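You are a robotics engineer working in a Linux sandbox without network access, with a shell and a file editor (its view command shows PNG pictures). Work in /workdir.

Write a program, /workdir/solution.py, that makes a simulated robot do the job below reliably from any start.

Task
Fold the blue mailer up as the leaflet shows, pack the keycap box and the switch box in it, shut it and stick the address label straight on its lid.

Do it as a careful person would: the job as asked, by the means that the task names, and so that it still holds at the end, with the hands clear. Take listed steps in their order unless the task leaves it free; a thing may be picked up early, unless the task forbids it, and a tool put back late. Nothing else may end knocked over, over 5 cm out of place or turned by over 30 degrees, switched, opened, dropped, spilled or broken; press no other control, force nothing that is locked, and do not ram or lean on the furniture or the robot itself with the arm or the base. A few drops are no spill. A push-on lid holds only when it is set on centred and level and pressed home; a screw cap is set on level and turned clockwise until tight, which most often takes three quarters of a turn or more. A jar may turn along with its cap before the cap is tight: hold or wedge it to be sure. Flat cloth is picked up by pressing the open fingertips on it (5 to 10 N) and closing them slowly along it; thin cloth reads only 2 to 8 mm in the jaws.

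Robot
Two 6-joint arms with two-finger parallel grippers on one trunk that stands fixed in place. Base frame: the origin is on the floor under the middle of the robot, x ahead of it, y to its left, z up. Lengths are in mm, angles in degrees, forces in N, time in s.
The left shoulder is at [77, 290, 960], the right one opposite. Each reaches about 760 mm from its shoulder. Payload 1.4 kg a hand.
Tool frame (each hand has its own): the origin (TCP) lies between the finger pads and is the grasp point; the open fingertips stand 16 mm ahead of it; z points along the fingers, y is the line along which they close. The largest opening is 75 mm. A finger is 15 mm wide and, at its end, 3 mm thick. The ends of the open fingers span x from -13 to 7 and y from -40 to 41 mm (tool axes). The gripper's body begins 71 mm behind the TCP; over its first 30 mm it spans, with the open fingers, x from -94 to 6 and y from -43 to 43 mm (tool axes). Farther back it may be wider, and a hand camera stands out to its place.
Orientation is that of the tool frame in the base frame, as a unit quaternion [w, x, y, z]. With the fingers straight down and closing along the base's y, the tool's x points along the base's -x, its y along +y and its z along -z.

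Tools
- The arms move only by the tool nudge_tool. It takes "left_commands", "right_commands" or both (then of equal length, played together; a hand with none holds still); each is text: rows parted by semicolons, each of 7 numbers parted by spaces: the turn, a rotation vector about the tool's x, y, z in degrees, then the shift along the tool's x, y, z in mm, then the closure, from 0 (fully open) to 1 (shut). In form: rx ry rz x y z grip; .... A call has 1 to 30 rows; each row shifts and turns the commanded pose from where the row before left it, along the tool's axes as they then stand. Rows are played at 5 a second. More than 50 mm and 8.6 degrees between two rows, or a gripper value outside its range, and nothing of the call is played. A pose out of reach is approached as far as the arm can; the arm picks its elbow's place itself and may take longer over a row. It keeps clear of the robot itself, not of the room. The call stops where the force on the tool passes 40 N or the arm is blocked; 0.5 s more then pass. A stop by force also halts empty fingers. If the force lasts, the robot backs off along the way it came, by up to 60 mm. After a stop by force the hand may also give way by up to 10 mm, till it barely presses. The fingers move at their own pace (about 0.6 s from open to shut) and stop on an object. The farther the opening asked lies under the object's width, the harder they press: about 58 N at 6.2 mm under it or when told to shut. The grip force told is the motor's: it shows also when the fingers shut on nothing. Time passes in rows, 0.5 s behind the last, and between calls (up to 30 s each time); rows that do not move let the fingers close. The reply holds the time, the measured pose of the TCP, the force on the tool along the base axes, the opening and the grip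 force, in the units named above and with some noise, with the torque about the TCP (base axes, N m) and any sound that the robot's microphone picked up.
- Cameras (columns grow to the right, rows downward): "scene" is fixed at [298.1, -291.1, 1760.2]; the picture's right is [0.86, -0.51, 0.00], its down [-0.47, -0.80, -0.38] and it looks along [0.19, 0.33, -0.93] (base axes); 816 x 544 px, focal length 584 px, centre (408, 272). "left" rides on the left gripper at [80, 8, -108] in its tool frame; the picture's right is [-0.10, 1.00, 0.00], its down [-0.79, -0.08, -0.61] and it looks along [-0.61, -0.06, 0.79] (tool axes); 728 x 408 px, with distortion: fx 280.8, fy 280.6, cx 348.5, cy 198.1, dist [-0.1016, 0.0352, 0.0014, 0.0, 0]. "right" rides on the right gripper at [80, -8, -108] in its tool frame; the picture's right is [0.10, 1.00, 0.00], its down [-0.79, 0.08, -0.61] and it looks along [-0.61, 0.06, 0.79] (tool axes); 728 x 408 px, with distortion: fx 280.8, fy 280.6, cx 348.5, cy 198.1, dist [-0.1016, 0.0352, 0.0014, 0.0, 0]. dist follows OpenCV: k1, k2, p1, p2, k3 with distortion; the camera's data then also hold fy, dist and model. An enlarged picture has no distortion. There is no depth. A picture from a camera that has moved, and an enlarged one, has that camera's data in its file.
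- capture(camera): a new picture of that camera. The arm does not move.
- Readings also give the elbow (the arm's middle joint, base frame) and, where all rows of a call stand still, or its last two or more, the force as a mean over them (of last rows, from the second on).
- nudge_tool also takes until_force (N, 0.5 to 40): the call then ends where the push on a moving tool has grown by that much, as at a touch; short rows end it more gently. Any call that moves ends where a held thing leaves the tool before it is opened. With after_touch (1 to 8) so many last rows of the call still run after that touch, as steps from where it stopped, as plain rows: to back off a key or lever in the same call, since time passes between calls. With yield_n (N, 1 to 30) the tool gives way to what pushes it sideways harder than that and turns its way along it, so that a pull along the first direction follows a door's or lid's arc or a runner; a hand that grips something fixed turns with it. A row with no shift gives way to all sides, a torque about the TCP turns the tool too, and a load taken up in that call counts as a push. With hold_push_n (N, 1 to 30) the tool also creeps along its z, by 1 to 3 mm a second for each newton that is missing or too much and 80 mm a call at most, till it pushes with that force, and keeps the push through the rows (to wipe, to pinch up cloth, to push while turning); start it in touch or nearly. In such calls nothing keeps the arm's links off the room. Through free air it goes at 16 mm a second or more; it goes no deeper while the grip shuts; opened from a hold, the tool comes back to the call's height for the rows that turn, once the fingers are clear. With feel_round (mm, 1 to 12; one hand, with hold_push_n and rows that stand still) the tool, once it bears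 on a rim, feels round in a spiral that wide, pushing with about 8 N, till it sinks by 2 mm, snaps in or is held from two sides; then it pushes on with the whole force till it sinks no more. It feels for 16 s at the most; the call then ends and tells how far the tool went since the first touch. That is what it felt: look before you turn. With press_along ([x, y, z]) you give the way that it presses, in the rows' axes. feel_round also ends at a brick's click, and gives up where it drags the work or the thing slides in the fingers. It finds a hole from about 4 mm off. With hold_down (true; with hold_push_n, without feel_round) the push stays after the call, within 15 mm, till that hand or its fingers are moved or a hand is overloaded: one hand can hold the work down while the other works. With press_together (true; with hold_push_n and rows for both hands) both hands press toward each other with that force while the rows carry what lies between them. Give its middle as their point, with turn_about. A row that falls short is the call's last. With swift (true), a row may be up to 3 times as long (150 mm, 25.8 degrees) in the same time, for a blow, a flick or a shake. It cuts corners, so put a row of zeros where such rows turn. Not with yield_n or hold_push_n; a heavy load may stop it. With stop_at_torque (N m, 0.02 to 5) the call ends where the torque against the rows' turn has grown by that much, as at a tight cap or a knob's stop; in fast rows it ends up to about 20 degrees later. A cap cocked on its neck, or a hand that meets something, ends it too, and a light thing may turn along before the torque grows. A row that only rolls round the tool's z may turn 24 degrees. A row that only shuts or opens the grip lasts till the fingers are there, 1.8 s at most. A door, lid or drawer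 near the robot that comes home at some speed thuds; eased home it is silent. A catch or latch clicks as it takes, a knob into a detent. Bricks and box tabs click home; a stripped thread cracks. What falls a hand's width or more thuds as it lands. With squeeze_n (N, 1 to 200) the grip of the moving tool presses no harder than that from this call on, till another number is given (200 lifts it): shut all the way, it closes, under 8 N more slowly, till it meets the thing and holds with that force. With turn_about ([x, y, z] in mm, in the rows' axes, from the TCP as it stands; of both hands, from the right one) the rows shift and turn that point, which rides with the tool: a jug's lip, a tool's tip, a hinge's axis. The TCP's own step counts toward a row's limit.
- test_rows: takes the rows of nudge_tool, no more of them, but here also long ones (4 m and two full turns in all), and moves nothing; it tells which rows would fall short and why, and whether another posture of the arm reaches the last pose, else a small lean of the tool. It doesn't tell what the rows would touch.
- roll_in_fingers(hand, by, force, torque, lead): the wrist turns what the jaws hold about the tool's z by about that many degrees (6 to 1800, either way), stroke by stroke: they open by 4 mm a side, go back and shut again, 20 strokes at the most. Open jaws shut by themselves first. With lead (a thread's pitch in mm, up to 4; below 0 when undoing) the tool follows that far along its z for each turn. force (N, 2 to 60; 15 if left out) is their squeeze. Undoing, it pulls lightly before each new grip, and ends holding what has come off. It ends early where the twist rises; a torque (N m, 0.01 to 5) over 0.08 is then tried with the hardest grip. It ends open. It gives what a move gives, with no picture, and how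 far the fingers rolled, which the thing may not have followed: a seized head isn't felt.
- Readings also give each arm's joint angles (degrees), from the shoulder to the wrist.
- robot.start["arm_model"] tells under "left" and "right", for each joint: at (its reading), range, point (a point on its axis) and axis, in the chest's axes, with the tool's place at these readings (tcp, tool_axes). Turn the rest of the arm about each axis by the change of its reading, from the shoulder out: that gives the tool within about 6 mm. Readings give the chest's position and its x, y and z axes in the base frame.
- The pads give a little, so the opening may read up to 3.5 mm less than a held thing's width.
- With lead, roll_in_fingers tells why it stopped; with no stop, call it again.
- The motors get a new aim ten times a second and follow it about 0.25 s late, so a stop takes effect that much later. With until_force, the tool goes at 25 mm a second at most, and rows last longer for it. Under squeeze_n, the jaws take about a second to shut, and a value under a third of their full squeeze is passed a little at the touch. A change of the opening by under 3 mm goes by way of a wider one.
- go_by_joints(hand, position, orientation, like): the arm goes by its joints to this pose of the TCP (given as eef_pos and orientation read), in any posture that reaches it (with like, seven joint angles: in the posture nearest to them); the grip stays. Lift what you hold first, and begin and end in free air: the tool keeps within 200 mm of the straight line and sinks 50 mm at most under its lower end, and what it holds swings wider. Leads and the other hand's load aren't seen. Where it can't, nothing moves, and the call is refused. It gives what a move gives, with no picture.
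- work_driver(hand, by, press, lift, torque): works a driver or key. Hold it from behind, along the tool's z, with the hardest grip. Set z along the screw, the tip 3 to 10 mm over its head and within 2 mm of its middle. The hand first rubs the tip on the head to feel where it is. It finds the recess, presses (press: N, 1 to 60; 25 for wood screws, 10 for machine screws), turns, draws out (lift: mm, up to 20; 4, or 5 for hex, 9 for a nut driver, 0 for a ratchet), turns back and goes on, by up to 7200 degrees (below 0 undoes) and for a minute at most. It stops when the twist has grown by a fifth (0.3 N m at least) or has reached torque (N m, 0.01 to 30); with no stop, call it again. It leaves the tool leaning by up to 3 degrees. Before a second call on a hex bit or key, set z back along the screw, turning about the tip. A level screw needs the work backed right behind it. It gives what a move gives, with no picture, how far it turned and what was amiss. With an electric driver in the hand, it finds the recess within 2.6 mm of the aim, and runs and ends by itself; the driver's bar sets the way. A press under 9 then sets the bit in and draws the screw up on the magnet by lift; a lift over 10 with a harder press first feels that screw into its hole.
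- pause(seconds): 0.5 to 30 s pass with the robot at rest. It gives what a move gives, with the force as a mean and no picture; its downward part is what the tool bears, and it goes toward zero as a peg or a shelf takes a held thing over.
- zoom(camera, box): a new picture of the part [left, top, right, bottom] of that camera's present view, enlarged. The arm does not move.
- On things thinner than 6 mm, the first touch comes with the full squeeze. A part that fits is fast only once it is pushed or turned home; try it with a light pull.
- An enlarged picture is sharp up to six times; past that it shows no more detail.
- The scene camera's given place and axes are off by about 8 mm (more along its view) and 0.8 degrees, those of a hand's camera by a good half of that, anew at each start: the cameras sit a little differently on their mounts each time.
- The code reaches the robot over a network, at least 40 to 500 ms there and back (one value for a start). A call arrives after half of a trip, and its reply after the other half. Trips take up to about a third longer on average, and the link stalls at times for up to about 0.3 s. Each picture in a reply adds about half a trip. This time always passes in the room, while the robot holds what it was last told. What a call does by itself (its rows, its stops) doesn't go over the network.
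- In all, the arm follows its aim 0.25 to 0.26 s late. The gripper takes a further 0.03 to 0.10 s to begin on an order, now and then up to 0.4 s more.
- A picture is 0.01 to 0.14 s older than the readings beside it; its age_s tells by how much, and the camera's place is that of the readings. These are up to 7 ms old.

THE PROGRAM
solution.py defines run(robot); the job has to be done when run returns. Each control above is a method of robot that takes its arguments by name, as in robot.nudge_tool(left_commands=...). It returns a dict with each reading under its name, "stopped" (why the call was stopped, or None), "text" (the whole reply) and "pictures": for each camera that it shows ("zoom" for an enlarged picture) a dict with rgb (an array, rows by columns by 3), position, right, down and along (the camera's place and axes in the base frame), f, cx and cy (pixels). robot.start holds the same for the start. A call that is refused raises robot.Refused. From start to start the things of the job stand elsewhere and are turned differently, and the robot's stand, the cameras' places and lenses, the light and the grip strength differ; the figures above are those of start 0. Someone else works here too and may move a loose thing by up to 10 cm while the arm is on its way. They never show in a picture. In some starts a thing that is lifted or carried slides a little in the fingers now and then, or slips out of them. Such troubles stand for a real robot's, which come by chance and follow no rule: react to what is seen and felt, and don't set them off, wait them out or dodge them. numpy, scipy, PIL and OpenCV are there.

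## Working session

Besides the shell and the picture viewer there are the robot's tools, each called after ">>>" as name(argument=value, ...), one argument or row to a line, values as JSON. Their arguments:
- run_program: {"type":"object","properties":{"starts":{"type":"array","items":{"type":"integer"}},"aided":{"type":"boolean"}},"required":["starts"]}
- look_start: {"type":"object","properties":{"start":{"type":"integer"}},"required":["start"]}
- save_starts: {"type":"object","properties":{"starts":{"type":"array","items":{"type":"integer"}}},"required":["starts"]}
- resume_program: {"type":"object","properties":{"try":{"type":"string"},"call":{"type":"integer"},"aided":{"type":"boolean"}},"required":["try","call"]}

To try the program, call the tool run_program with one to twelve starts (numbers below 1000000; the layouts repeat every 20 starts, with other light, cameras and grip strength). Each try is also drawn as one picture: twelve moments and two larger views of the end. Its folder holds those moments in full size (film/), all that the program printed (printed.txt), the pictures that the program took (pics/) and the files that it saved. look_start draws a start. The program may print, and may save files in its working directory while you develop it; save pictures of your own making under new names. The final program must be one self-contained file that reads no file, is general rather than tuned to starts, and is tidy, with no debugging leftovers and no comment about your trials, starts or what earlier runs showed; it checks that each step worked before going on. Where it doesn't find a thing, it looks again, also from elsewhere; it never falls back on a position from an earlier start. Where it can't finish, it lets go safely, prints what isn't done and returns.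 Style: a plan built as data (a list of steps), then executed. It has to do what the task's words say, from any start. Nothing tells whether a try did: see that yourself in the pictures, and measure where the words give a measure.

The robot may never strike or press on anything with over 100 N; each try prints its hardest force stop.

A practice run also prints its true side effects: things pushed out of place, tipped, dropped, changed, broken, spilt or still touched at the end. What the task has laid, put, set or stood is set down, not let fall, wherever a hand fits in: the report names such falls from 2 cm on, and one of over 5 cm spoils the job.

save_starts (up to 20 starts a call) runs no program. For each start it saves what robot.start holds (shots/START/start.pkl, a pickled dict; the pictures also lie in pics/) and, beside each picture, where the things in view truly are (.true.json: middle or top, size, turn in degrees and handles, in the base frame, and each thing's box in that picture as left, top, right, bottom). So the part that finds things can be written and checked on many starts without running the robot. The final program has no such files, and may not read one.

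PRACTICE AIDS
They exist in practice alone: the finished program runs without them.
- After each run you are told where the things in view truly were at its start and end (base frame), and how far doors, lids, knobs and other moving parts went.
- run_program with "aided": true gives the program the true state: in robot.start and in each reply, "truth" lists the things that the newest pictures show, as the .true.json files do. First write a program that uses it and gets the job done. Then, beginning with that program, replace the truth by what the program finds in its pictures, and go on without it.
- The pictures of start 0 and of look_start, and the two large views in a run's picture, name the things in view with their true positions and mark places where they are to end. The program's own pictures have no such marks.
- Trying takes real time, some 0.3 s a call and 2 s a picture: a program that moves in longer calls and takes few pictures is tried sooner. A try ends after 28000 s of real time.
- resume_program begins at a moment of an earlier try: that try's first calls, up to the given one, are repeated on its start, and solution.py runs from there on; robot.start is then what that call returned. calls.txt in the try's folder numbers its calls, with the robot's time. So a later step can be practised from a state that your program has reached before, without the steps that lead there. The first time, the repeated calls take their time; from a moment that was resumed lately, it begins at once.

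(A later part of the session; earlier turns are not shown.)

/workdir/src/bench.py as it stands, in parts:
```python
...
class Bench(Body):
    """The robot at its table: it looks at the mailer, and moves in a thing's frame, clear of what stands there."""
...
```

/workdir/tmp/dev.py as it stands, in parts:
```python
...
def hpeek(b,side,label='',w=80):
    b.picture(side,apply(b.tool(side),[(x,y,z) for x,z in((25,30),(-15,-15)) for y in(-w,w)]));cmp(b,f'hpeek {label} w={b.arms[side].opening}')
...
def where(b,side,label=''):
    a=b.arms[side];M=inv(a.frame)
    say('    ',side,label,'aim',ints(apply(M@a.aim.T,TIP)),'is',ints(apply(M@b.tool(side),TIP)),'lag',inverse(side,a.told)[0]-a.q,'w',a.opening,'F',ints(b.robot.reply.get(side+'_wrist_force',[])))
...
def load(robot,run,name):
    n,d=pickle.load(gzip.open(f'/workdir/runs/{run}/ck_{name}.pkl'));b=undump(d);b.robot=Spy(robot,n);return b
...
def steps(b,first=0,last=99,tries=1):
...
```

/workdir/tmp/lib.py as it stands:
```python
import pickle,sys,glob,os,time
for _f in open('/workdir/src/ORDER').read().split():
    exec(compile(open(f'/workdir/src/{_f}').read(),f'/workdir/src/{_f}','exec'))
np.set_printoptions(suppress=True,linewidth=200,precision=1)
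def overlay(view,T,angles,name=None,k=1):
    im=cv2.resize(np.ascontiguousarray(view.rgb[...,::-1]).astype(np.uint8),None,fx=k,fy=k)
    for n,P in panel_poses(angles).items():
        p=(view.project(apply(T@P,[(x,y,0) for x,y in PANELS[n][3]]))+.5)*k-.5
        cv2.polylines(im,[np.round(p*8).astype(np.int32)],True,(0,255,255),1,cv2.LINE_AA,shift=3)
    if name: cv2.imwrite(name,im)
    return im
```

```bash
cd /workdir; cat src/job.py
```

```text
# ---------------------------------------------------------------- the steps

WALL_ANGLES = np.arange(0, 100, 2.0)
FLAP_ANGLES = np.arange(0, 130, 3.0)


def box_block(name, top):
    size = BOXES[name][0]
    return Block(top @ pose(p=(0, 0, -size[2] / 2)), size)


def feeder_block(label):
    return Block(label @ pose(p=(0, LABEL_TO_FEEDER, -FEEDER[2] / 2)), FEEDER)


def while_held(side, aims, hold):
    """The work of making a stroke while the other hand has a hold."""
    return [(side, aims, hold.aim), (hold.side, hold.way, None)]


class Job(Bench):
    """The steps of the job. Each raises Trouble unless it has seen, heard or felt that it worked."""

    def find_blank(self):
        for side in SIGN:
            self.reset(side, self.parking[side])
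        view = self.picture("scene")
        T, _ = find_mailer(view, self.camera(view), standing(WORKSPACE), {}, 320, np.arange(-180, 180, 4))
        self.belief.expect("mailer", site_of(T), (8, 8, 3))
        if not self.look("scene"):
            raise Trouble("the flat mailer isn't in sight")
        self.survey(view)

    def survey(self, view=None):
        """Find what else stands on the table."""
        view = view or self.picture("scene")
        camera, known = self.camera(view), [apply(self.belief.mailer(), EDGES[name][0]) for name in PANELS]
        for name, (size, _) in BOXES.items():
            top, match = find_box(view, camera, standing(WORKSPACE, size[2]), name, 450)
            if match > 0.6:
                self.things[name] = box_block(name, top)
                known.append(apply(top, cuboid(size)))
        label, match = find_label(view, camera, standing(WORKSPACE, FEEDER[2]), 420, np.arange(-180, 180, 6), True)
        if match > 0.72:
            self.things.update(feeder=feeder_block(label), label=Block(label, (*LABEL, 10)))
            known += [apply(label, cuboid(FEEDER) + (0, LABEL_TO_FEEDER, 0)), apply(label, rectangle(*LABEL))]
        self.things["clutter"] = Clutter(view, camera, known)

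    def calibrate(self, side):
        """Look at the blank from several sides, to learn where the hand truly is."""
        stances = itertools.product((-60, -15, 30, 75, 120), (-28, 0, 30), (-8, 15, 42))
        poses = np.array([self.belief.mailer() @ hand(side, (0, 60, 0), stance).back(100).T for stance in stances])
        joints, room = inverse(side, poses)[0], self.margin(side, [Aim(np.eye(4), JAWS)], poses)
        novelty = np.where(room > 12, 1000 + room, -1)
        looks, fingertips = 0, False
        for _ in range(10):
            i = novelty.argmax()
            novelty = np.minimum(novelty, np.linalg.norm((joints - joints[i]) * (1, 1, 1, 1, 1.5, 0.4), axis=1))
            self.reach(side, [Aim(np.eye(4), JAWS)], poses[i])
            looks += self.look(side)
            low = Aim(pose(p=(30, 0, 50)), JAWS)
            if looks > 1 and not fingertips and self.margin(side, [low], poses[i]) > 8:
                self.stroke(side, [low], 150)
                fingertips = self.see_fingertips(side)
            if looks > 4 and fingertips:
                return self.park(side)
        raise Trouble(f"the {side} hand's camera didn't see enough")

    def wall_hold(self, side):
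        return wall_hold(side, self.angle("front"))

    def lid_hold(self, side):
        return lid_hold(side, self.angle("back"), self.angle("lid"))

    def handles(self):
        """The holds by which the mailer can be moved as it now is."""
        kinds = [self.wall_hold] * int(self.angle("front") > 70) + [self.lid_hold] * int(self.angle("back") > 70) or [floor_hold]
        if self.angle("lid") > 75:
            kinds = [top_hold]
        return [kind(side) for kind in kinds for side in SIGN]

    def choose(self, work, *choices, dragged=None):
        """The arguments, one of each choice, with which some work has the best site; earlier ones count for more."""
        dragged = self.handles()[0].force > 0 if dragged is None else dragged
        best, chosen = -40.0, None
        for arguments in itertools.product(*choices):
            site = self.site_for(work(*arguments), dragged, best + 1)
            if site:
                best, chosen = site.score, arguments
        if chosen is None:
            raise Trouble("there is no room on the table for this")
        return chosen

    def bring(self, work, hold=None):
        """Move the mailer to where there is room for some work, and take a hold on it there."""
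        work = work + ([(hold.side, hold.way, None)] if hold else [])
        now, handles = self.belief.mailer(), self.handles()
        site = self.site_for(work, handles[0].force > 0)
        if not site or site.room < -3:
            raise Trouble("there is no room on the table for this")
        carries = hold and any(np.allclose(hold.aim.T, handle.aim.T) for handle in handles) and self.margin(hold.side, hold.way, now) > 3
        if not carries and not np.allclose(site.place, site_of(now)):
            handle = max(handles, key=lambda handle: min(self.margin(handle.side, handle.way, np.array([now, standing(site.place)])).min(), 16))
            self.take_hold(handle)
            self.carry(handle.side, work + [(handle.side, handle.way, None)])
            self.leave(handle.side)
        if hold:
            self.take_hold(hold)
        if carries:
            self.carry(hold.side, work)

    def lift_lid(self):
        """Pick up the tuck flap and lead the lid up by it, so that it stays standing."""
        def lifting(hold, turn, side):
            return while_held(side, tuck_lift(side, turn)[::3] + lid_arc(side, turn)[3:8:2], flap_hold(OTHER[side], *hold))

        hold, turn, side = self.choose(lifting, FLAP_HOLDS, (1, -1), SIGN)
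        lift, arc = tuck_lift(side, turn), lid_arc(side, turn)[:8]
        self.bring(lifting(hold, turn, side), flap_hold(OTHER[side], *hold))
        self.approach(side, lift)
        self.exits[side] = [(0, 0, 0), (0, -12, 62)]
        self.stroke(side, lift, 50)
        self.belief.expect("tuck", 30, 15)
        if not 1 < self.pinch(side, [tuck_pinch(side, turn, opening) for opening in (36, 22, 10, 0, 0, 0)], 50) < 6:
            raise Trouble("the tuck flap didn't come up")
        self.stroke(side, arc, 100)
        self.wait(2)
        self.stroke(side, [aim.but() for aim in arc[6:3:-1]], 150)
        for crease, angle, spread in (("back", 58, 5), ("lid", 3, 4), ("tuck", 47, 5)):
            self.belief.expect(crease, angle, spread)

    def raise_back(self):
        """Lead the lid over to the front as far as it goes, so that the back wall springs back to upright."""
        def leading(hold, turn, side):
            return while_held(side, lid_arc(side, turn)[5::2], flap_hold(OTHER[side], *hold))

        side = next((side for side, arm in self.arms.items() if self.exits[side] and not arm.aim.force.any()), None)
        if side:
            turn = np.sign(mirrored(side, (inv(self.belief.mailer()) @ self.tool(side))[:3, 0])[0])
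        else:
            _, turn, side = self.choose(leading, FLAP_HOLDS, (1, -1), SIGN, dragged=False)
            self.take_hold(tuck_hold(side, turn, self.belief.angles()))
        other, arc = OTHER[side], lid_arc(side, turn)
        hold = self.choose(leading, FLAP_HOLDS, [turn], [side], dragged=False)[0]
        self.park(other)
        self.carry(side, leading(hold, turn, side))
        self.take_hold(flap_hold(other, *hold))
        self.stroke(side, arc[6:], 100)
        self.wait(9)
        self.exits[side] = [(0, 0, 0), (0, -22, 55)]
        self.stroke(side, [aim.but() for aim in arc[9:5:-1]], 150)
        self.leave(side)
        for crease, angle, spread in (("back", 80, 5), ("lid", 1, 3), ("tuck", 22, 8)):
            self.belief.expect(crease, angle, spread)
        self.leave(other)
        self.peer(side, apply(self.belief.mailer(), (0, 0, 70)))
        self.inspect(side, {"back": WALL_ANGLES})
        if self.angle("back") < 74:
            raise Trouble("the back wall leans out")

    def raise_front(self):
        """Lift the front wall by its edge and push it in as far as it goes, so that it springs back to upright."""
        def pushing(hold, turn, side):
            return while_held(side, front_push(side, turn)[2::3], flap_hold(OTHER[side], *hold))

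        hold, turn, side = self.choose(pushing, FLAP_HOLDS, (1, -1), SIGN)
        way = front_push(side, turn)
        self.bring(pushing(hold, turn, side), flap_hold(OTHER[side], *hold))
        self.approach(side, way)
        self.stroke(side, way, 50)
        self.wait(6)
        self.pinch(side, [way[-5].but(-4 * Y)], 50)
        self.stroke(side, [way[-5].but((0, -20, 45))], 150)
        self.leave(OTHER[side])
        self.belief.expect("front", 82, 4)
        self.inspect(side, {"front": WALL_ANGLES})
        if self.angle("front") < 79:
            raise Trouble("the front wall leans out")

    def fold_ears(self, side):
        """Sweep the ears of one side in, while the other hand holds the front wall upright."""
        other = OTHER[side]
        held = wall_grip(other, 88).but(force=(0, 0, -4))
        sweeps = {"front": ear_sweep(side, "front", 88), "back": ear_sweep(side, "back", self.angle("back"))}
        self.bring([(side, sweeps["front"] + sweeps["back"], held)], self.wall_hold(other))
        self.stroke(other, [held])
        front = self.angle("front")
        self.belief.expect("front", 88, 2)
        for wall, sweep in sweeps.items():
            ear = f"{side} {wall} ear"
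            if self.angle(ear) < 82:
                self.approach(side, sweep)
                self.stroke(side, sweep)
                self.wait(4)
                self.stroke(side, [aim.but() for aim in sweep[-2:3:-1]] + [sweep[4].but(mirrored(side, (30, 0, 50)))], 150)
                self.belief.expect(ear, 90, 8)
                self.belief.loosen("mailer", (2, 2, 1.5))
                self.belief.loosen("back", 2)
        self.leave(other)
        self.belief.expect("front", front, 2)
        ears = {f"{side} {wall} ear": FLAP_ANGLES for wall in sweeps}
        self.inspect(other, ears)
        if min(map(self.angle, ears)) < 82:
            raise Trouble("an ear sprang back")

    def fold_side(self, side):
        """Tip the mailer by its lid, get under a side's flap, roll it over the ears and push it home."""
        other = OTHER[side]
        held, upright = lid_grip(other, self.angle("back") - 3), lid_grip(other, 89, 11).but(force=(0, 0, -0.5))
        tipped, under, roll = held.placed(side_lifted(side)), under_flap(side), flap_roll(side)
        self.bring([(side, under + roll[::2] + [side_grip(side, 9)], upright), (other, [held, tipped, upright], None)], self.lid_hold(other))
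        self.approach(side, under)
        self.stroke(other, [tipped])
        self.stroke(side, under)
        self.stroke(other, [held])
        self.stroke(side, roll[:3])
        self.stroke(other, [upright])
        clicks = self.clicks
        self.stroke(side, roll[3:], 60)
        self.exits[side] = [(0, 0, 4), (0, -25, 70)]
        self.pinch(side, [side_grip(side, 21)] * 6, 60)
        self.pinch(side, [side_grip(side, 21)] * 2, 7)
        self.stroke(side, [side_grip(side, height, 0, force) for height, force in ((15, 3), (10, 8), (9, 13), (9, 13), (9, 13))], 40)
        for crease, angle, spread in ((side + " outer", 90, 2), (side + " top", 81, 3), (side + " inner", 99, 3), ("back", 90, 3),
                                      (side + " front ear", 90, 0.1), (side + " back ear", 90, 0.1), ("lid", 0, 3)):
            self.belief.expect(crease, angle, spread)
        self.leave(side)
        self.stroke(other, [lid_grip(other, 88)])
        self.leave(other)
        self.inspect(side)
        if self.clicks == clicks:
            raise Trouble("the side's tab didn't click home")

    def sight_box(self, name):
        """Search the table for a box: with the scene camera, and then with the hands."""
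        size = BOXES[name][0]
        self.unshade(apply(standing(WORKSPACE), np.mgrid[-350:351:50, -250:251:50, 0:1].reshape(3, -1).T), 0.05)
        view = self.picture("scene")
        top, match = find_box(view, self.camera(view), standing(WORKSPACE, size[2]), name, 450)
        for side, x, y in [(side, x, y * SIGN[side]) for side in SIGN for x, y in ((550, 220), (300, 220), (450, 0))]:
            if match < 0.6 and self.peer(side, (x, y, TABLE_Z), 200):
                view = self.picture(side)
                top, match = find_box(view, self.camera(view), standing((x, y, -90), size[2]), name, 250)
        if match < 0.6:
            raise Trouble(f"the {name} isn't in sight")
        self.things[name] = box_block(name, top)

    def box_grips(self, name, leans):
        """The ways to grip a box: the room that each has, the hand, the box's frame and the lean."""
        frames = [standing(site_of(self.things[name].T) + (0, 0, turn)) for turn in (0, 180)]
        return [(self.margin(side, [box_grip(side, lean, 70).but((0, 0, z)) for z in (0, 45)], frame, ignore=name), side, frame, lean)
                for side in SIGN for frame in frames for lean in leans]

    def pick_box(self, name, side, frame, lean):
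        size, aim, arm = BOXES[name][0], box_grip(side, lean, 70), self.arms[side]
        self.reach(side, [aim.but((0, 0, 45))], frame)
        view = self.picture(side)
        top, match = find_box(view, self.camera(view), standing(site_of(frame), size[2]), name, 130)
        if match < 0.6:
            raise Trouble(f"the {name} is gone")
        self.things[name], arm.frame = box_block(name, top), standing(site_of(top))
        if np.abs(wrap(site_of(top) - site_of(frame))).max() > 20:
            raise Trouble(f"the {name} has moved")
        self.stroke(side, [aim.but((0, 0, 30)), aim], 100)
        self.settle(side)
        self.exits[side] = [(0, 0, 0), (0, 0, 45)]
        if abs(self.pinch(side, [aim.but(opening=0)] * 6, 14) - size[0]) > 4:
            self.stroke(side, [aim], 200)
            raise Trouble(f"the {name} isn't between the jaws")
        self.exits[side] = []
        arm.load = Block(inv(arm.aim.T) @ self.things.pop(name).T, size).balls()
        self.stroke(side, [aim.but((0, 0, 35), 0)])

    def put_box(self, name, side, way):
        width, arm = BOXES[name][0][0], self.arms[side]
        if arm.opening < width - 5:
            raise Trouble(f"the {name} slipped out")
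        self.stroke(side, way)
        arm.load = NO_LOAD
        self.stroke(side, [way[-1].but(), way[-1].but(opening=width + 9), way[0].but(opening=width + 9)], 150)

    def pack(self, name, half):
        """Lay a box in one half of the mailer."""
        size = BOXES[name][0]
        self.sight_box(name)
        room, side, frame, lean = max(self.box_grips(name, (27, 33, 39, 44)), key=lambda grip: min(grip[0], 15) + 3 * (grip[1] == half) - abs(grip[3] - 33) / 6)
        if room < 5:
            raise Trouble(f"the {name} can't be gripped")
        way = [aim.but(mirrored(side, (-52 * (side != half), 0, 0)), force=aim.force) for aim in box_lowering(side, lean)]
        if self.margin(side, way, self.belief.mailer()) < 8:
            self.bring([(side, way, None)])
        self.pick_box(name, side, frame, lean)
        self.approach(side, way)
        self.put_box(name, side, way)
        self.inspect(side)
        view = self.picture(side)
        top, match = find_box(view, self.camera(view), self.belief.mailer() @ pose(p=(0, 0, size[2] + CARD / 2)), name, 40)
        corners = apply(inv(self.belief.mailer()) @ top, cuboid(size))
        if match < 0.5 or (np.abs(corners[:, :2]) > (77, 54)).any():
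            raise Trouble(f"the {name} doesn't lie in the mailer")

    def fold_wing(self, side):
        """Sweep a wing round with one finger and pinch it to the lid."""
        sweep, shut = wing_sweep(side), wing_grip(side, 8).but(opening=0)
        self.approach(side, sweep)
        self.stroke(side, sweep, 70)
        self.exits[side] = [(0, -9, 0), mirrored(side, (50, -9, 15))]
        self.pinch(side, [sweep[-1].toward(shut, share) for share in (0.2, 0.4, 0.6, 0.8, 1, 1, 1)], 20)
        self.belief.expect(side + " wing", 170, 5)

    def shut(self, side):
        """Fold the wings and the tuck flap in, and lead the lid down with the flap bent till it is inside the front wall."""
        other = OTHER[side]
        held, leaning = lid_grip(side, 90), wing_grip(other, 8, 20).but(opening=0)
        sweep, closing = tuck_sweep(side, 20) + [over_tuck(side, 20, 113)], lid_closing(side)
        self.bring([(other, wing_sweep(other) + [leaning], held), (side, wing_sweep(side) + sweep, leaning), (side, closing, None)], self.lid_hold(side))
        self.fold_wing(other)
        self.fold_wing(side)
        self.wait(2)
        self.leave(side)
        self.belief.expect(side + " wing", 97, 5)
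        self.stroke(other, [leaning])
        self.belief.expect("lid", 18, 3)
        self.belief.loosen("mailer", (4, 4, 2))
        self.look("scene")
        self.reach(side, sweep)
        self.stroke(side, sweep, 70)
        self.exits[side] = [(0, 0, 0), (0, 0, 60)]
        self.leave(other)
        self.belief.expect(other + " wing", 100, 5)
        self.belief.expect("tuck", 113, 5)
        self.park(other)
        self.stroke(side, closing, 60)
        self.wait(5)
        self.leave(side)
        for crease, angle, spread in (("lid", 90, 6), ("tuck", 88, 0.1), ("left wing", 95, 0.1), ("right wing", 95, 0.1)):
            self.belief.expect(crease, angle, spread)
        self.belief.loosen("mailer", (12, 12, 4))
        self.unshade(self.card())
        self.look("scene")
        if self.angle("lid") + self.angle("back") < 176:
            raise Trouble("the lid isn't shut")

    def label_laying(self, side, stance, length):
        """The hanging label's far end touches the lid first; then the jaws swing down about it."""
        slope = 95 + stance[1]
        way = [label_grip(side, stance, LABEL[1] / 2 - length * cos(a), LID_TOP + 1 + length * sin(a)) for a in np.linspace(slope, 13, 4)]
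        return [aim.but((*LABEL_PLACE, 0)) for aim in [way[0].but((0, 0, 25))] + way]

    def stick_label(self):
        """Scoop the label's free end off the feeder, lay it on the lid, and pin it there while the jaws let go."""
        label = self.things["label"].T
        options = [(side, tilt, lean) for side in SIGN for tilt in (-58, -52) for lean in (-10, 0, 10, 20, 30, 40)]

        def room(option):
            side, tilt, lean = option
            return min(self.margin(side, label_scoop(side, (90, tilt, lean))[:1], label, ignore="label"), 14) - abs(lean - 10) / 8 - (tilt + 58) / 3

        side, tilt, lean = max(options, key=room)
        other, stance = OTHER[side], (90, tilt, lean)
        laying, pin = self.label_laying(side, (90, -50, lean), 70), label_hold(other)
        presses = [top_hold(other, LABEL_PLACE[0], LABEL_PLACE[1] + y, 34, 6) for y in (26, 0, -26)]
        self.bring([(side, laying + [laying[-1].but((0, -40, 0))], None), (other, pin.way, laying[-1]), (other, [press.aim for press in presses], None)])
        scoop = label_scoop(side, stance)
        self.reach(side, [scoop[0].but((0, 0, 50))], label)
        view = self.picture(side)
        label, match = find_label(view, self.camera(view), label, 20, np.arange(-12, 13, 4))
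        if match < 0.6:
            raise Trouble("the label isn't on the feeder")
        self.arms[side].frame = label
        self.stroke(side, scoop[:2], 60)
        self.settle(side)
        self.stroke(side, scoop[2:], 40)
        self.pinch(side, [label_grip(side, stance, -25, z, opening) for z, opening in ((4, 20), (6, 14), (7, 9), (8, 4), (9, 0), (9, 0), (9, 0))], 20)
        self.stroke(side, [label_grip(side, stance, -20, 35), label_grip(side, stance, -25, 70)], 40)
        self.things.pop("label")
        self.reach(side, laying)
        self.stroke(side, laying, 40)
        self.exits[side] = [(0, 0, 0), (0, -9, -5), (0, -31, 0), (0, -40, 35)]
        self.take_hold(pin)
        self.stroke(side, [laying[-1].but(opening=10)], 40)
        self.park(side)
        for press in presses:
            self.take_hold(press)
        self.park(other)


PLAN = [
    ("find the mailer", Job.find_blank, ()),
    ("calibrate the left arm", Job.calibrate, ("left",)),
    ("calibrate the right arm", Job.calibrate, ("right",)),
    ("survey the table", Job.survey, ()),
    ("lift the lid", Job.lift_lid, ()),
    ("raise the back wall", Job.raise_back, ()),
    ("raise the front wall", Job.raise_front, ()),
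    ("fold the left ears in", Job.fold_ears, ("left",)),
    ("fold the right ears in", Job.fold_ears, ("right",)),
    ("fold the left side", Job.fold_side, ("left",)),
    ("fold the right side", Job.fold_side, ("right",)),
    ("pack the keycap box", Job.pack, ("keycap box", "left")),
    ("pack the switch box", Job.pack, ("switch box", "right")),
    ("shut the lid", Job.shut, ("left",)),
    ("stick the label on", Job.stick_label, ()),
]
```

```bash
cd /workdir; cat src/belief.py src/find.py
```

```text
# ---------------------------------------------------------------- what is known of the robot and the mailer

LINK_MASSES = (1.2, 0.9, 0.45, 0.4, 0.6)


def gravity_torque(side, q):
    T, at, along = forward(side, q)
    places = np.array([(at[1] + at[2]) / 2, (at[2] + at[3]) / 2, (at[3] + at[4]) / 2, at[4], apply(T, (-44, 0, -90))])
    moments = cross(places - at[:, None], np.outer(LINK_MASSES, -9.81e-3 * Z)) @ along[..., None]
    return np.triu(moments[..., 0], -1).sum(1)


class Belief:
    """A Kalman filter over the errors of the arms and cameras, the mailer's place and its creases' angles."""

    def __init__(self):
        blocks = {"scene": ([0] * 6, [9, 9, 12, 0.8, 0.8, 0.8]), "mailer": ([0] * 3, [30, 30, 6])}
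        blocks.update({name: ([0], [0.05]) for name in CREASES})
        for side in SIGN:
            blocks[side + " offset"] = ([0] * 6, [1.2, 1.2, 1.2, 2, 2, 2])
            blocks[side + " sag"] = ([0, 0.05, 0.25, 0.2, 0, 0], [0.01, 0.1, 0.2, 0.5, 0.5, 0.01])
            blocks[side + " base"] = ([0] * 6, [5, 5, 4, 0.4, 0.4, 0.1])
            blocks[side + " mount"] = ([0] * 6, [4, 4, 6, 0.4, 0.4, 0.4])
        ends = np.cumsum([len(mean) for mean, _ in blocks.values()])
        self.index = {name: np.arange(end - len(blocks[name][0]), end) for name, end in zip(blocks, ends)}
        self.x = np.concatenate([mean for mean, _ in blocks.values()]).astype(float)
        self.P = np.diag(np.concatenate([spread for _, spread in blocks.values()]) ** 2)

    def get(self, name, x=None):
        return (self.x if x is None else x)[self.index[name]]

    def expect(self, name, mean, spread):
        """Forget what was known of a block and put this guess in its place."""
        i = self.index[name]
        self.x[i] = mean
        self.P[i, :] = self.P[:, i] = 0
        self.P[i, i] = np.square(spread)

    def loosen(self, name, spread):
        i = self.index[name]
        self.P[i, i] += np.square(spread)

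    def spread(self, name):
        return np.sqrt(self.P[self.index[name], self.index[name]])

    def mailer(self, x=None):
        return standing(self.get("mailer", x))

    def angles(self, x=None):
        return {name: self.get(name, x)[0] for name in CREASES}

    def base(self, side, x=None):
        foot = pose(p=FOOT[side])
        return foot @ twist(self.get(side + " base", x)) @ inv(foot)

    def bend(self, side, torque, x=None):
        return self.get(side + " offset", x) + self.get(side + " sag", x) * torque

    def tool(self, side, q, x=None, torque=None):
        """The true tool pose at the joint readings q."""
        torque = gravity_torque(side, q) if torque is None else torque
        return self.base(side, x) @ forward(side, q + self.bend(side, torque, x))[0]

    def joints(self, side, T):
        """The joint readings at which the tool truly is at T."""
        q = inverse(side, inv(self.base(side)) @ T)[0]
        return q - self.bend(side, gravity_torque(side, q))

    def camera(self, view):
        """A function from the state to the true pose of the camera that took a picture."""
        name, q = view.name, view.q
        if name == "scene":
            return lambda x=None: view.told @ twist(self.get("scene", x))
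        mount, torque = inv(forward(name, q)[0]) @ view.told, gravity_torque(name, q)
        return lambda x=None: self.tool(name, q, x, torque) @ mount @ twist(self.get(name + " mount", x))

    def jacobian(self, measure):
        here = measure(self.x)
        return np.stack([(measure(self.x + 0.01 * e) - here) / 0.01 for e in np.eye(len(self.x))], 1)

    def observe(self, miss, noise):
        """Take in that miss(state) is zero but for noise; False if that is too unlikely."""
        H, off = self.jacobian(miss), miss(self.x)
        sureness = np.linalg.inv(H @ self.P @ H.T + np.eye(len(H)) * noise ** 2)
        if off @ sureness @ off > 16:
            return False
        gain = self.P @ H.T @ sureness
        self.x, self.P = self.x - gain @ off, self.P - gain @ H @ self.P
        return True

    def see_mailer(self, view):
        """Fit the mailer to a picture. The fit is taken in, and True is given, if enough of its edges were found."""
        camera = self.camera(view)
        T = inv(camera()) @ self.mailer()
        loose = [crease for crease in CREASES if self.spread(crease) > 0.3]
        creases = np.array([self.index[crease][0] for crease in loose], int)

        def measure(x):
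            D = inv(T) @ inv(camera(x)) @ self.mailer(x)
            return np.r_[D[:3, 3], rotvec(D[:3, :3]), (x - self.x)[creases]]

        H = self.jacobian(measure)
        play = [0.2] * 3 + [0.1] * 3 if view.name == "scene" else [0.6] * 3 + [0.2] * 3
        S = H @ self.P @ H.T + np.diag(np.square(play + [0.02] * len(loose)))
        L, angles = np.linalg.cholesky(S), self.angles()

        def model(u):
            y = L @ u
            return T @ twist(y), {**angles, **dict(zip(loose, self.x[creases] + y[6:]))}

        doubt = 2.5 * np.sqrt(np.diag(S)).max() * view.focal[0] / np.linalg.norm(T[:3, 3])
        reaches = [reach for reach in (60, 36, 22, 14) if reach < 1.5 * doubt] + [8, 5, 3]
        u, cov, self.fits = fit_outline(view, model, len(S), reaches)
        if self.fits.sum() < max(30, 0.5 * len(self.fits)):
            return False
        gain = self.P @ H.T @ np.linalg.inv(S)
        self.x = self.x + gain @ L @ u
        self.P = self.P - gain @ (S - L @ cov @ L.T) @ gain.T
        self.P = (self.P + self.P.T) / 2
        return True


# ---------------------------------------------------------------- finding things

BOXES = {"keycap box": ((46, 86, 17), is_teal), "switch box": ((42, 76, 17), is_orange)}
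LABEL = (56, 80)
FEEDER = (120, 118, 75)
LABEL_TO_FEEDER = 43.0
WORKSPACE = (440.0, 10.0, -90.0)
TABLE_Z = 740.0


def standing(site, height=CARD / 2):
    """The level pose over the table at a site (x, y and yaw), or at each of a stack of sites."""
    site = np.asarray(site, float)
    return pose(Rotation.from_rotvec(np.radians(site * Z)).as_matrix(), site * (1, 1, 0) + (TABLE_Z + height) * Z)


def site_of(T):
    return np.array([T[0, 3], T[1, 3], np.degrees(np.arctan2(T[1, 0], T[0, 0]))])


def rectangle(width, depth, y=0.0, z=0.0):
    return np.array([(-1, -1, 0), (1, -1, 0), (1, 1, 0), (-1, 1, 0)]) * (width / 2, depth / 2, 0) + (0, y, z)


def cuboid(size):
    """The corners of a box that hangs below its frame's origin."""
    return np.r_[rectangle(*size[:2]), rectangle(*size[:2], z=-size[2])]


def plan_view(view, T, half, cell):
    """The picture redrawn on the xy plane of a pose in the camera (rows along y, columns along x), and where it is open."""
    y, x = np.mgrid[-half:half + 1, -half:half + 1] * cell
    points = apply(T, np.stack([x, y, 0 * x], -1))
    pixels = view.project(points)
    pixels[points[..., 2] < 0.45 * np.linalg.norm(points, axis=-1)] = -10
    return view.sample(pixels), view.shows(pixels)


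def white_balance(view):
    """The gains that give the table its standard colour in a camera's pictures."""
    image, shown = plan_view(view, inv(view.told) @ standing(WORKSPACE), 55, 5.0)
    wood = image[shown & is_wood(image)]
    return WOOD / np.median(wood, 0) if len(wood) > 100 else np.ones(3)


def search(view, camera, guess, evidence, shapes, span, turns, cell, rim, ground=None):
    """Slide and turn a thing in the plane of a guessed pose till it best matches the picture.

    evidence(rgb) is above 0 on the thing and below 0 off it; it is weighed on the shapes and on a rim or ground round them.
    Gives the pose and the match, which is 1 at best.
    """
    eye = apply(inv(guess), camera[:3, 3])

    def seen(shape, turn):
        points = shape @ rot((0, 0, turn)).T
        return (eye + (points - eye) * eye[2] / (eye[2] - points[:, 2:]))[:, :2] / cell

    everything = np.concatenate(shapes + ([] if ground is None else [ground]))
    width, slack = int(rim / cell + 0.5), int(span / cell)
    size = int(max(np.abs(seen(everything, turn)).max() for turn in turns)) + width + 1
    image, shown = plan_view(view, inv(camera) @ guess, size + slack, cell)
    weights = (evidence(image) * shown).astype(np.float32)
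    best = (-np.inf,)
    for turn in turns:
        inside = np.zeros((2 * size + 1, 2 * size + 1), np.float32)
        for shape in shapes:
            cv2.fillConvexPoly(inside, cv2.convexHull(np.int32((seen(shape, turn) + size) * 16)), 1.0, shift=4)
        around = cv2.dilate(inside, np.ones((2 * width + 1, 2 * width + 1)))
        if ground is not None:
            cv2.fillConvexPoly(around, np.int32(seen(ground, turn) + size), 1.0)
        around = np.maximum(around - inside, 0)
        match = cv2.matchTemplate(weights, (inside / inside.sum() - around / around.sum()) / 2, cv2.TM_CCORR)
        row, column = np.unravel_index(match.argmax(), match.shape)
        best = max(best, (match.max(), (column - slack) * cell, (row - slack) * cell, turn))
    return guess @ pose(rot((0, 0, best[3])), (best[1], best[2], 0)), best[0]


def refine(view, camera, guess, evidence, shapes):
    return search(view, camera, guess, evidence, shapes, 10, np.arange(-7, 8), 0.7, 5)


def find_mailer(view, camera, guess, angles, span, turns):
    shapes = [apply(P, EDGES[name][0]) for name, P in panel_poses(angles).items()]
    return search(view, camera, guess, lambda rgb: 1.0 * is_blue(rgb) - is_wood(rgb), shapes, span, turns, 5.0, 15)


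def find_box(view, camera, guess, name, span):
    """The pose of a box's top and the match."""
    size, coloured = BOXES[name]

    def evidence(rgb):
        mask = coloured(rgb).astype(np.uint8)
        for contour in cv2.findContours(mask, cv2.RETR_EXTERNAL, cv2.CHAIN_APPROX_SIMPLE)[0]:
            cv2.fillConvexPoly(mask, cv2.convexHull(contour), 1)
        return 2.0 * mask - 1

    rough = search(view, camera, guess, evidence, [cuboid(size)], span, np.arange(-90, 90, 7.5), 3.0, 9)[0]
    return refine(view, camera, rough, evidence, [cuboid(size)])


def find_label(view, camera, guess, span, turns, on_feeder=False):
    """The pose of the label and the match."""
    ground = rectangle(*FEEDER[:2], y=LABEL_TO_FEEDER) if on_feeder else None

    def paper(rgb):
        return np.where(is_white(rgb), 1.0, np.where(is_wood(rgb), -0.5, -1.0))

    def shine(rgb):
        return np.log(cv2.morphologyEx(rgb.min(-1), cv2.MORPH_CLOSE, np.ones((7, 7))) / WOOD[2] + 0.5)

    rough, match = search(view, camera, guess, paper, [rectangle(*LABEL)], span, turns, 3.0, 9, ground)
    return refine(view, camera, rough, lambda rgb: shine(rgb) - 0.5, [rectangle(*LABEL)])[0], match


def find_fingertip(view, near, up):
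    """The pixel of a dark fingertip's apex in front of blue card, near a guess; None if it isn't plain."""
    scale = view.focal[0] / 150
    across = np.array([-up[1], up[0]])
    along, aside = np.arange(-22, 14, 0.1), np.arange(-18, 18, 0.1)
    pixels = near + scale * (along[:, None, None] * up + aside[None, :, None] * across)
    patch = cv2.GaussianBlur(view.sample(pixels), (0, 0), 1.5)
    blueness = patch[..., 2] - patch[..., 0]
    finger = chroma(patch)[0] < 0.62 * np.median(chroma(patch[-100:])[0])
    _, blobs = cv2.connectedComponents(cv2.morphologyEx(finger.astype(np.uint8), cv2.MORPH_OPEN, np.ones((7, 7))))
    roots = blobs[0][blobs[0] > 0]
    if not len(roots) or np.median(blueness[-100:]) < 15:
        return None
    rows, columns = np.nonzero(blobs == np.bincount(roots).argmax())
    end = rows > rows.max() - 15
    if rows.max() > len(along) - 10 or np.ptp(columns[end]) > 50:
        return None
    return pixels[rows.max(), int(round(columns[end].mean()))]
```

View /workdir/start0/pics/000_scene.png

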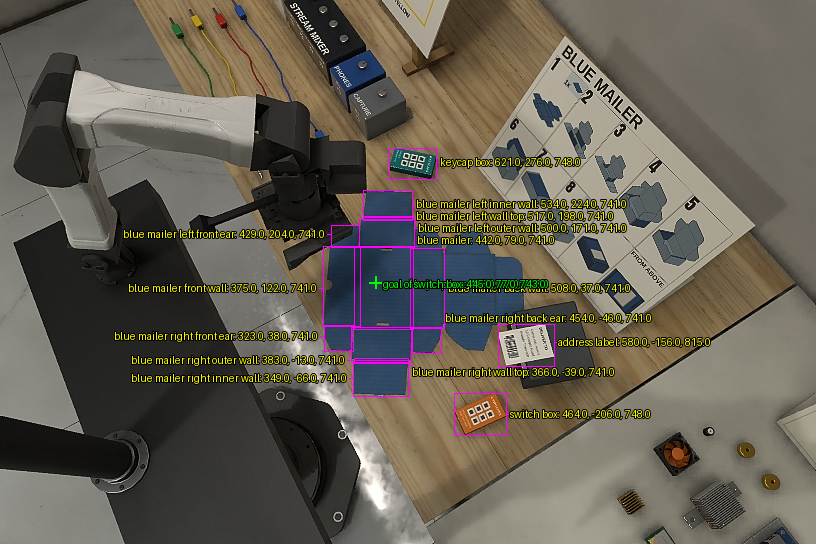

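```bash
cd /workdir; cat > tmp/r.py <<'E'

def run(robot):
    b=load(robot,'077_start4',4)
    st=Bench.stroke
    def st2(b,side,aims,speed=80.):
        if speed==50 and len(aims)>10:
            st(b,side,aims[:7],speed);where(b,side,'pushed');hpeek(b,side,'pushed')
            st(b,side,aims[7:11],speed);where(b,side,'lifted');hpeek(b,side,'lifted')
            st(b,side,aims[11:],speed);where(b,side,'end');hpeek(b,side,'end')
        else: st(b,side,aims,speed)
    Bench.stroke=st2
    steps(b,4,6)
E
./mk tmp/r.py; cat tmp/lk.py | head -50; cat tmp/dry.py
```

```text
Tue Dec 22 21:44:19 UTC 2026
# python3 tmp/lk.py run:call[,call..] ...  -> tmp/a.png  (belief before in yellow, after refit in green; RAW=1 none)
exec(open('/workdir/tmp/lib.py').read());import gzip
CLS={k:globals()[k] for k in('Block','Clutter','Job','Arm','Aim','Belief','View')}
def undump(o):
    if isinstance(o,tuple) and len(o)==3 and isinstance(o[0],str) and o[0]=='@':
        c=CLS[o[1]];x=c.__new__(c);x.__dict__.update({k:undump(v) for k,v in o[2].items()});return x
    if isinstance(o,dict): return {k:undump(v) for k,v in o.items()}
    if isinstance(o,list): return [undump(v) for v in o]
    return o
def rdir(run): a,b=run.split('_');return f'/workdir/runs/{int(a):03d}_start{b}'
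def ck(run,n): return undump(pickle.load(gzip.open(f'{rdir(run)}/ck_{n}.pkl'))[1])
def looks(run):
    d=rdir(run);f=open(d+'/looks.pkl','rb');out=[]
    while True:
        try: out.append(pickle.load(f))
        except Exception: break
    pics=sorted(p for p in glob.glob(d+'/pics/*.png') if not os.path.basename(p).startswith('000'))[-len(out):]
    res={}
    for e,p in zip(out,pics): e['file']=p;res[e['n']]=e
    return res
def get(e):
    v=undump(e['view']);v.rgb=(cv2.imread(e['file'])[...,::-1]*e['gain']).astype(np.float32);v.open=cv2.imdecode(e['open'],0)
    return v,undump(e['belief'])
def draw(im,v,B,col):
    T=inv(B.camera(v)())@B.mailer()
    for n,P in panel_poses(B.angles()).items():
        p=v.project(apply(T@P,[(x,y,0) for x,y in PANELS[n][3]]));cv2.polylines(im,[np.round(p*8).astype(np.int32)],True,col,1,cv2.LINE_AA,shift=3)
def montage(ims,w=520,cols=3):
    h=int(w*.6);ims=[cv2.resize(i,(w,h),interpolation=cv2.INTER_AREA) for i in ims];cols=min(cols,len(ims))
    while len(ims)%cols: ims.append(ims[0]*0)
    cv2.imwrite('/workdir/tmp/a.png',np.vstack([np.hstack(ims[i:i+cols]) for i in range(0,len(ims),cols)]))
if __name__=='__main__' and sys.argv[0].endswith('lk.py'):
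    ims=[]
    for a in sys.argv[1:]:
        run,calls=a.split(':');E=looks(run);K=list(E)
        for c in calls.split(','):
            ks=[K[int(c)]] if c[0]=='-' else [k for k in K if int(c.split('-')[0])<=k<=int(c.split('-')[-1])]
            for k in ks:
                v,B=get(E[k]);im=np.ascontiguousarray(v.rgb[...,::-1].clip(0,255)).astype(np.uint8)
                if not os.environ.get('RAW'):
                    im[v.open==0]//=2;draw(im,v,B,(0,255,255))
                    if os.environ.get('FIT') and B.see_mailer(v): draw(im,v,B,(0,255,0))
                cv2.putText(im,f'{run}:{k}',(5,22),0,.7,(255,255,255),2);ims.append(im)
    montage(ims,int(os.environ.get('W',520)),int(os.environ.get('C',3)))
# offline run of the plan with perfect motion and no vision
exec(open('/workdir/tmp/lib.py').read());import json,traceback
class Fake:
    Refused=Exception
    def __init__(s,n): s.start=pickle.load(open(f'/workdir/shots/{n}/start.pkl','rb'))
log=[];rowsum=[0]
def play(self,s,w,**k):
    rowsum[0]+=len(w)*.2+1
    m=np.min([[inverse(s,forward(s,q)[0])[1]]+[clearance(arm_balls(s,q,a.opening),*z) for z in((TRUNK,),([t for n,t in self.things.items() if n not in SKIP],),([],self.balls(OTHER[s])))] for a,q in w[::-2]],0)
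    a=self.arms[s];a.aim,a.wanted=w[-1];a.q=a.wanted;a.opening=a.aim.opening if a.aim.opening>0 or a.opening>50 or not(self.exits[s] or len(a.load)) else a.opening
    if (m<(5,8,4,6)).any(): log.append(f'!{s[0]}{sys._getframe(3).f_lineno}{m.round().astype(int).tolist()}')
def pinch(self,s,aims,f):
    _p(self,s,aims,f);fr=sys._getframe(1)
    w={'pick_box':lambda:fr.f_locals['size'][0]}.get(fr.f_code.co_name,lambda:2)();self.arms[s].opening=w;return w
def reset(self,s,T): a=self.arms[s];a.q=a.wanted=inverse(s,T)[0];a.aim=Aim(T,75)
def best(self,*a):
    t=time.time();r=_b(self,*a);return r
def sf(self,work,*a,**k):
    r=_sf(self,work,*a,**k)
    if sys._getframe(1).f_code.co_name=='choose' or not r or k: return r
    log.append(f'{r[0].round().astype(int).tolist()}:{r[1]:.0f}'.replace(' ',''))
    if r.room<9:
        fr=standing(r.place);o=[]
        for wi,(s,aims,p) in enumerate(work):
            for i,a in enumerate(aims):
                q,rm=inverse(s,fr@a.T);b=arm_balls(s,q,a.opening)
                g={f'j{np.minimum(q-JOINT_RANGE[:,0],JOINT_RANGE[:,1]-q).argmin()+1 if rm==range_room(q) else "far"}':rm-3,'trunk':clearance(arm_balls(s,q+yielding(s,q,fr[:3,:3]@a.force),a.opening),TRUNK)-15,**{n[:4]:clearance(b,[t])-5 for n,t in self.things.items()}}
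                m=self.margin(s,[a],fr,p)
                if m<min(g.values())-.5: g['arm']=m
                o+=[(v,f'{wi}.{i}{n}') for n,v in g.items()]
        o+=[(t.distance(apply(fr,card_points(self.belief.angles()))).min(),'card-'+n[:4]) for n,t in self.things.items()]+[(self.things['clutter'].support(apply(fr,rectangle(160,100))).min()+10,'edge')]
        log[-1]+=':'+','.join(n for v,n in sorted(o)[:4] if v<r.room+7)
    return r
_sf=Bench.site_for;Bench.site_for=sf
def ch(self,work,*c,**k): r=_ch(self,work,*c,**k);log.append('<'+''.join(x[0] if isinstance(x,str) else str(list(o).index(x)) for x,o in zip(r,c))+'>:99');return r
_ch=Job.choose;Job.choose=ch
_p,_b=Bench.pinch,Bench.best_site
Body.play=play;Bench.pinch=pinch;Body.reset=reset;Bench.best_site=best
Bench.look=Body.see_fingertips=lambda *a,**k:True
Body.settle=Body.wait=Body.picture=Body.camera=Job.survey=Job.sight_box=Job.sight_label=lambda *a,**k:None
find_box=find_label=lambda v,c,g,*a,**k:(g,1)
def start(self):
    T={t['name']:t for f in glob.glob(f'/workdir/shots/{N}/pics/*.true.json') for t in json.load(open(f))['things']}
    for s in SIGN: self.reset(s,self.parking[s]);self.belief.expect(s+' sag',[0]*6,.1)
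    if os.path.exists(f'/workdir/tmp/lay/{N}.pkl'):
        d=pickle.load(open(f'/workdir/tmp/lay/{N}.pkl','rb'));self.belief.expect('mailer',d.pop('site'),1)
        for n,v in d.items(): c=Clutter if n=='clutter' else Block;o=c.__new__(c);o.__dict__.update(v);self.things[n]=o
        return
    P=lambda n,h:standing((*T[n]['centre'][:2],T[n]['yaw']),h)
    self.belief.expect('mailer',site_of(P('blue mailer',0)),1);known=[apply(self.belief.mailer(),EDGES[n][0]) for n in PANELS]
    for n in BOXES:
        if n in T: self.things[n]=box_block(n,P(n,17))
    if 'address label' in T: l=P('address label',75);self.things.update(feeder=feeder_block(l),label=Block(l,(*LABEL,10)))
    c=self.things['clutter']=Block(pose(p=(1300,0,0)),(1000,3000,3000));c.support=lambda p:p[...,0]-200
PLAN[0]=("start",start,());del PLAN[3]
for N in map(int,sys.argv[1:]):
    j=Job(Fake(N));t0=time.time();rowsum[0]=0;out=[]
    for name,f,args in PLAN[:int(os.environ.get("TO",99))]:
        log.clear();SKIP=(args[0],) if f is Job.pack else ('label',) if 'label' in name else ()
        try: f(j,*args)
        except (Trouble,KeyError) as e: log.append(f'TROUBLE {e} @{[x.lineno for x in traceback.extract_tb(e.__traceback__) if "job" in x.filename]}');j.exits={s:[] for s in SIGN};[reset(j,s,j.parking[s]) for s in SIGN]
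        if os.environ.get('V') or any(l[0] in'!T' or int(l.split(':')[1])<9 for l in log): out.append(f'  {name.replace("the ","")}: '+' '.join(dict.fromkeys(log)).replace(':99',''))
    print(N,'cpu',round(time.time()-t0),'robot s',round(rowsum[0]),*out,sep='\n' if 0 else ' ' if not out else '\n'.replace('\n',' ') ) if not out else print(N,'cpu',round(time.time()-t0),'robot s',round(rowsum[0]),'\n'+'\n'.join(out))
```

>>> resume_program(
  try="077_start4",
  call=31,
  aided=true,
)

```text
start 4: the program ran to its end; ended at 90 s after 23 calls; force stops 0; side effects: post box right side is still touched; picture: runs/081_start4/film.png
truly, at the start (base frame, mm): blue mailer middle [325.0, -43.0, 741.0], turned -59.0 degrees; keycap box middle [476.0, 233.0, 748.0], turned -90.0 degrees; blue mailer inside top [329.0, -41.0, 743.0], turned -59.0 degrees; switch box middle [267.0, -240.0, 748.0], turned -54.0 degrees; address label middle [514.0, -192.0, 815.0], turned -79.0 degrees; blue mailer left outer wall middle [269.0, 50.0, 741.0], turned to -0.0 degrees (shut 90.0, open 0.0); blue mailer left wall top middle [253.0, 78.0, 741.0], turned to -0.0 degrees (shut 90.0, open 0.0); blue mailer right front ear middle [310.0, -168.0, 741.0], turned to -0.0 degrees (shut 90.0, open 0.0); blue mailer left inner wall middle [237.0, 104.0, 741.0], turned to -0.0 degrees (shut 90.0, open 0.0); blue mailer left front ear middle [208.0, 2.0, 741.0], turned to -0.0 degrees (shut 90.0, open 0.0); blue mailer left back ear middle [341.0, 82.0, 741.0], turned to 0.0 degrees (shut 90.0, open 0.0); blue mailer right wall top middle [398.0, -164.0, 741.0], turned to -0.0 degrees (shut 90.0, open 0.0); blue mailer right inner wall middle [414.0, -190.0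, 741.0], turned to -0.0 degrees (shut 90.0, open 0.0); blue mailer right outer wall middle [381.0, -136.0, 741.0], turned to -0.0 degrees (shut 90.0, open 0.0); blue mailer front wall middle [258.0, -83.0, 741.0], turned to 0.0 degrees (shut 90.0, open 0.0); blue mailer back wall middle [393.0, -2.0, 741.0], turned to -0.0 degrees (shut 90.0, open 0.0)
truly, at the end (base frame, mm): blue mailer middle [292.0, 17.0, 741.0], turned -60.0 degrees; keycap box middle [476.0, 233.0, 748.0], turned -90.0 degrees; blue mailer inside top [295.0, 19.0, 743.0], turned -60.0 degrees; switch box middle [267.0, -240.0, 748.0], turned -54.0 degrees; address label middle [514.0, -192.0, 815.0], turned -79.0 degrees; blue mailer right wall top middle [362.0, -105.0, 741.0], turned to 0.5 degrees (shut 90.0, open 0.0); blue mailer right outer wall middle [346.0, -77.0, 741.0], turned to -0.1 degrees (shut 90.0, open 0.0); blue mailer lid middle [427.0, 95.0, 742.0], turned to -0.0 degrees (shut 90.0, open 0.0); blue mailer right inner wall middle [377.0, -132.0, 742.0], turned to 0.0 degrees (shut 90.0, open 0.0); blue mailer tuck flap middle [491.0, 132.0, 742.0], turned to 0.9 degrees (shut 90.0, open 0.0); blue mailer right front ear middle [274.0, -107.0, 742.0], turned to 0.0 degrees (shut 90.0, open 0.0); blue mailer right lid wing middle [472.0, 18.0, 742.0], turned to 0.1 degrees (shut 90.0, open 0.0); blue mailer right back ear middle [408.0, -30.0, 742.0], turned to 0.0 degrees (shut 90.0, open 0.0); blue mailer back wall middle [360.0, 57.0, 742.0], turned to -0.0 degrees (shut 90.0, open 0.0); blue mailer left lid wing middle [383.0, 173.0, 742.0], turned to 0.0 degrees (shut 90.0, open 0.0); blue mailer front wall middle [223.0, -22.0, 742.0], turned to 0.2 degrees (shut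 90.0, open 0.0)
truly, parts that move: blue mailer left outer wall turns from 90 (shut) to 0 (open) degrees: -0 at the start, -0 to -0 on the way, 0 at the end; blue mailer left wall top turns from 90 (shut) to 0 (open) degrees: -0 at the start, -0 to -0 on the way, -0 at the end; blue mailer right front ear turns from 90 (shut) to 0 (open) degrees: -0 at the start, -0 to -0 on the way, 0 at the end; blue mailer left inner wall turns from 90 (shut) to 0 (open) degrees: -0 at the start, -0 to -0 on the way, -0 at the end; blue mailer left front ear turns from 90 (shut) to 0 (open) degrees: -0 at the start, -0 to -0 on the way, 0 at the end; blue mailer left back ear turns from 90 (shut) to 0 (open) degrees: 0 at the start, 0 to 0.1 on the way, 0.1 at the end; blue mailer right wall top turns from 90 (shut) to 0 (open) degrees: -0 at the start, -0 to 0.5 on the way, 0.5 at the end; blue mailer right inner wall turns from 90 (shut) to 0 (open) degrees: -0 at the start, -0 to -0 on the way, 0 at the end
```

```bash
cd /workdir; ./show 4
```

```text
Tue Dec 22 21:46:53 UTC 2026
=== runs/081_start4
## 4 lift the lid call 31 t 0 cpu 1
   chose ((120,(0,32,22)),1,'left')
  33 l 113/127 327,-39,-59 err 2,4,0 
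   site 290,25,-59 11
  36 s 185/273 308,2,-60 err 2,4,0 
   site 290,25,-60 12
  38 s 181/270 299,14,-60 err 2,4,-0 
   site 290,25,-60 12
  40 s 179/269 294,21,-60 err 2,4,-0 
  43 r 134/153 294,21,-60 err 2,4,-0 
  46 l 101/107 294,21,-60 err 2,4,-0 
     left pushed aim 25,217,1 is 22,215,3 lag [ 1.4  0.4  0.4  1.7 -3.   1. ] w 74.4 F 9,-1,1
  48 hpeek pushed w=74.4 294,21,-60 err 2,4,-0 
     left lifted aim 25,207,18 is 22,191,11 lag [ 0.3 -1.3  0.9 -0.7  0.3  0.4] w 73.9 F 2,-1,0
  50 hpeek lifted w=73.9 294,21,-60 err 2,4,-0 
     left end aim 25,180,8 is 22,167,6 lag [-0.1  1.  -0.7  0.7 -0.3 -0.4] w 49.5 F -5,3,0
  52 hpeek end w=49.5 294,21,-60 err 2,4,-0 
     left pinch 53 aim 25,205,10 is 22,190,7 lag [-0.3  1.  -1.   0.8 -0.4 -0.8] w 0.0 F -6,2,1
TROUBLE 4 Trouble("the tuck flap didn't come up") ['lift_lid:raise Trouble("the tuck flap didn\'t come']
  54 peek failed 294,21,-60 err 2,4,-0 tuck=30/1
```

```bash
cd /workdir; RAW=1 W=760 C=2 python3 tmp/lk.py 81_4:48,50
```

```text
(no output)
```

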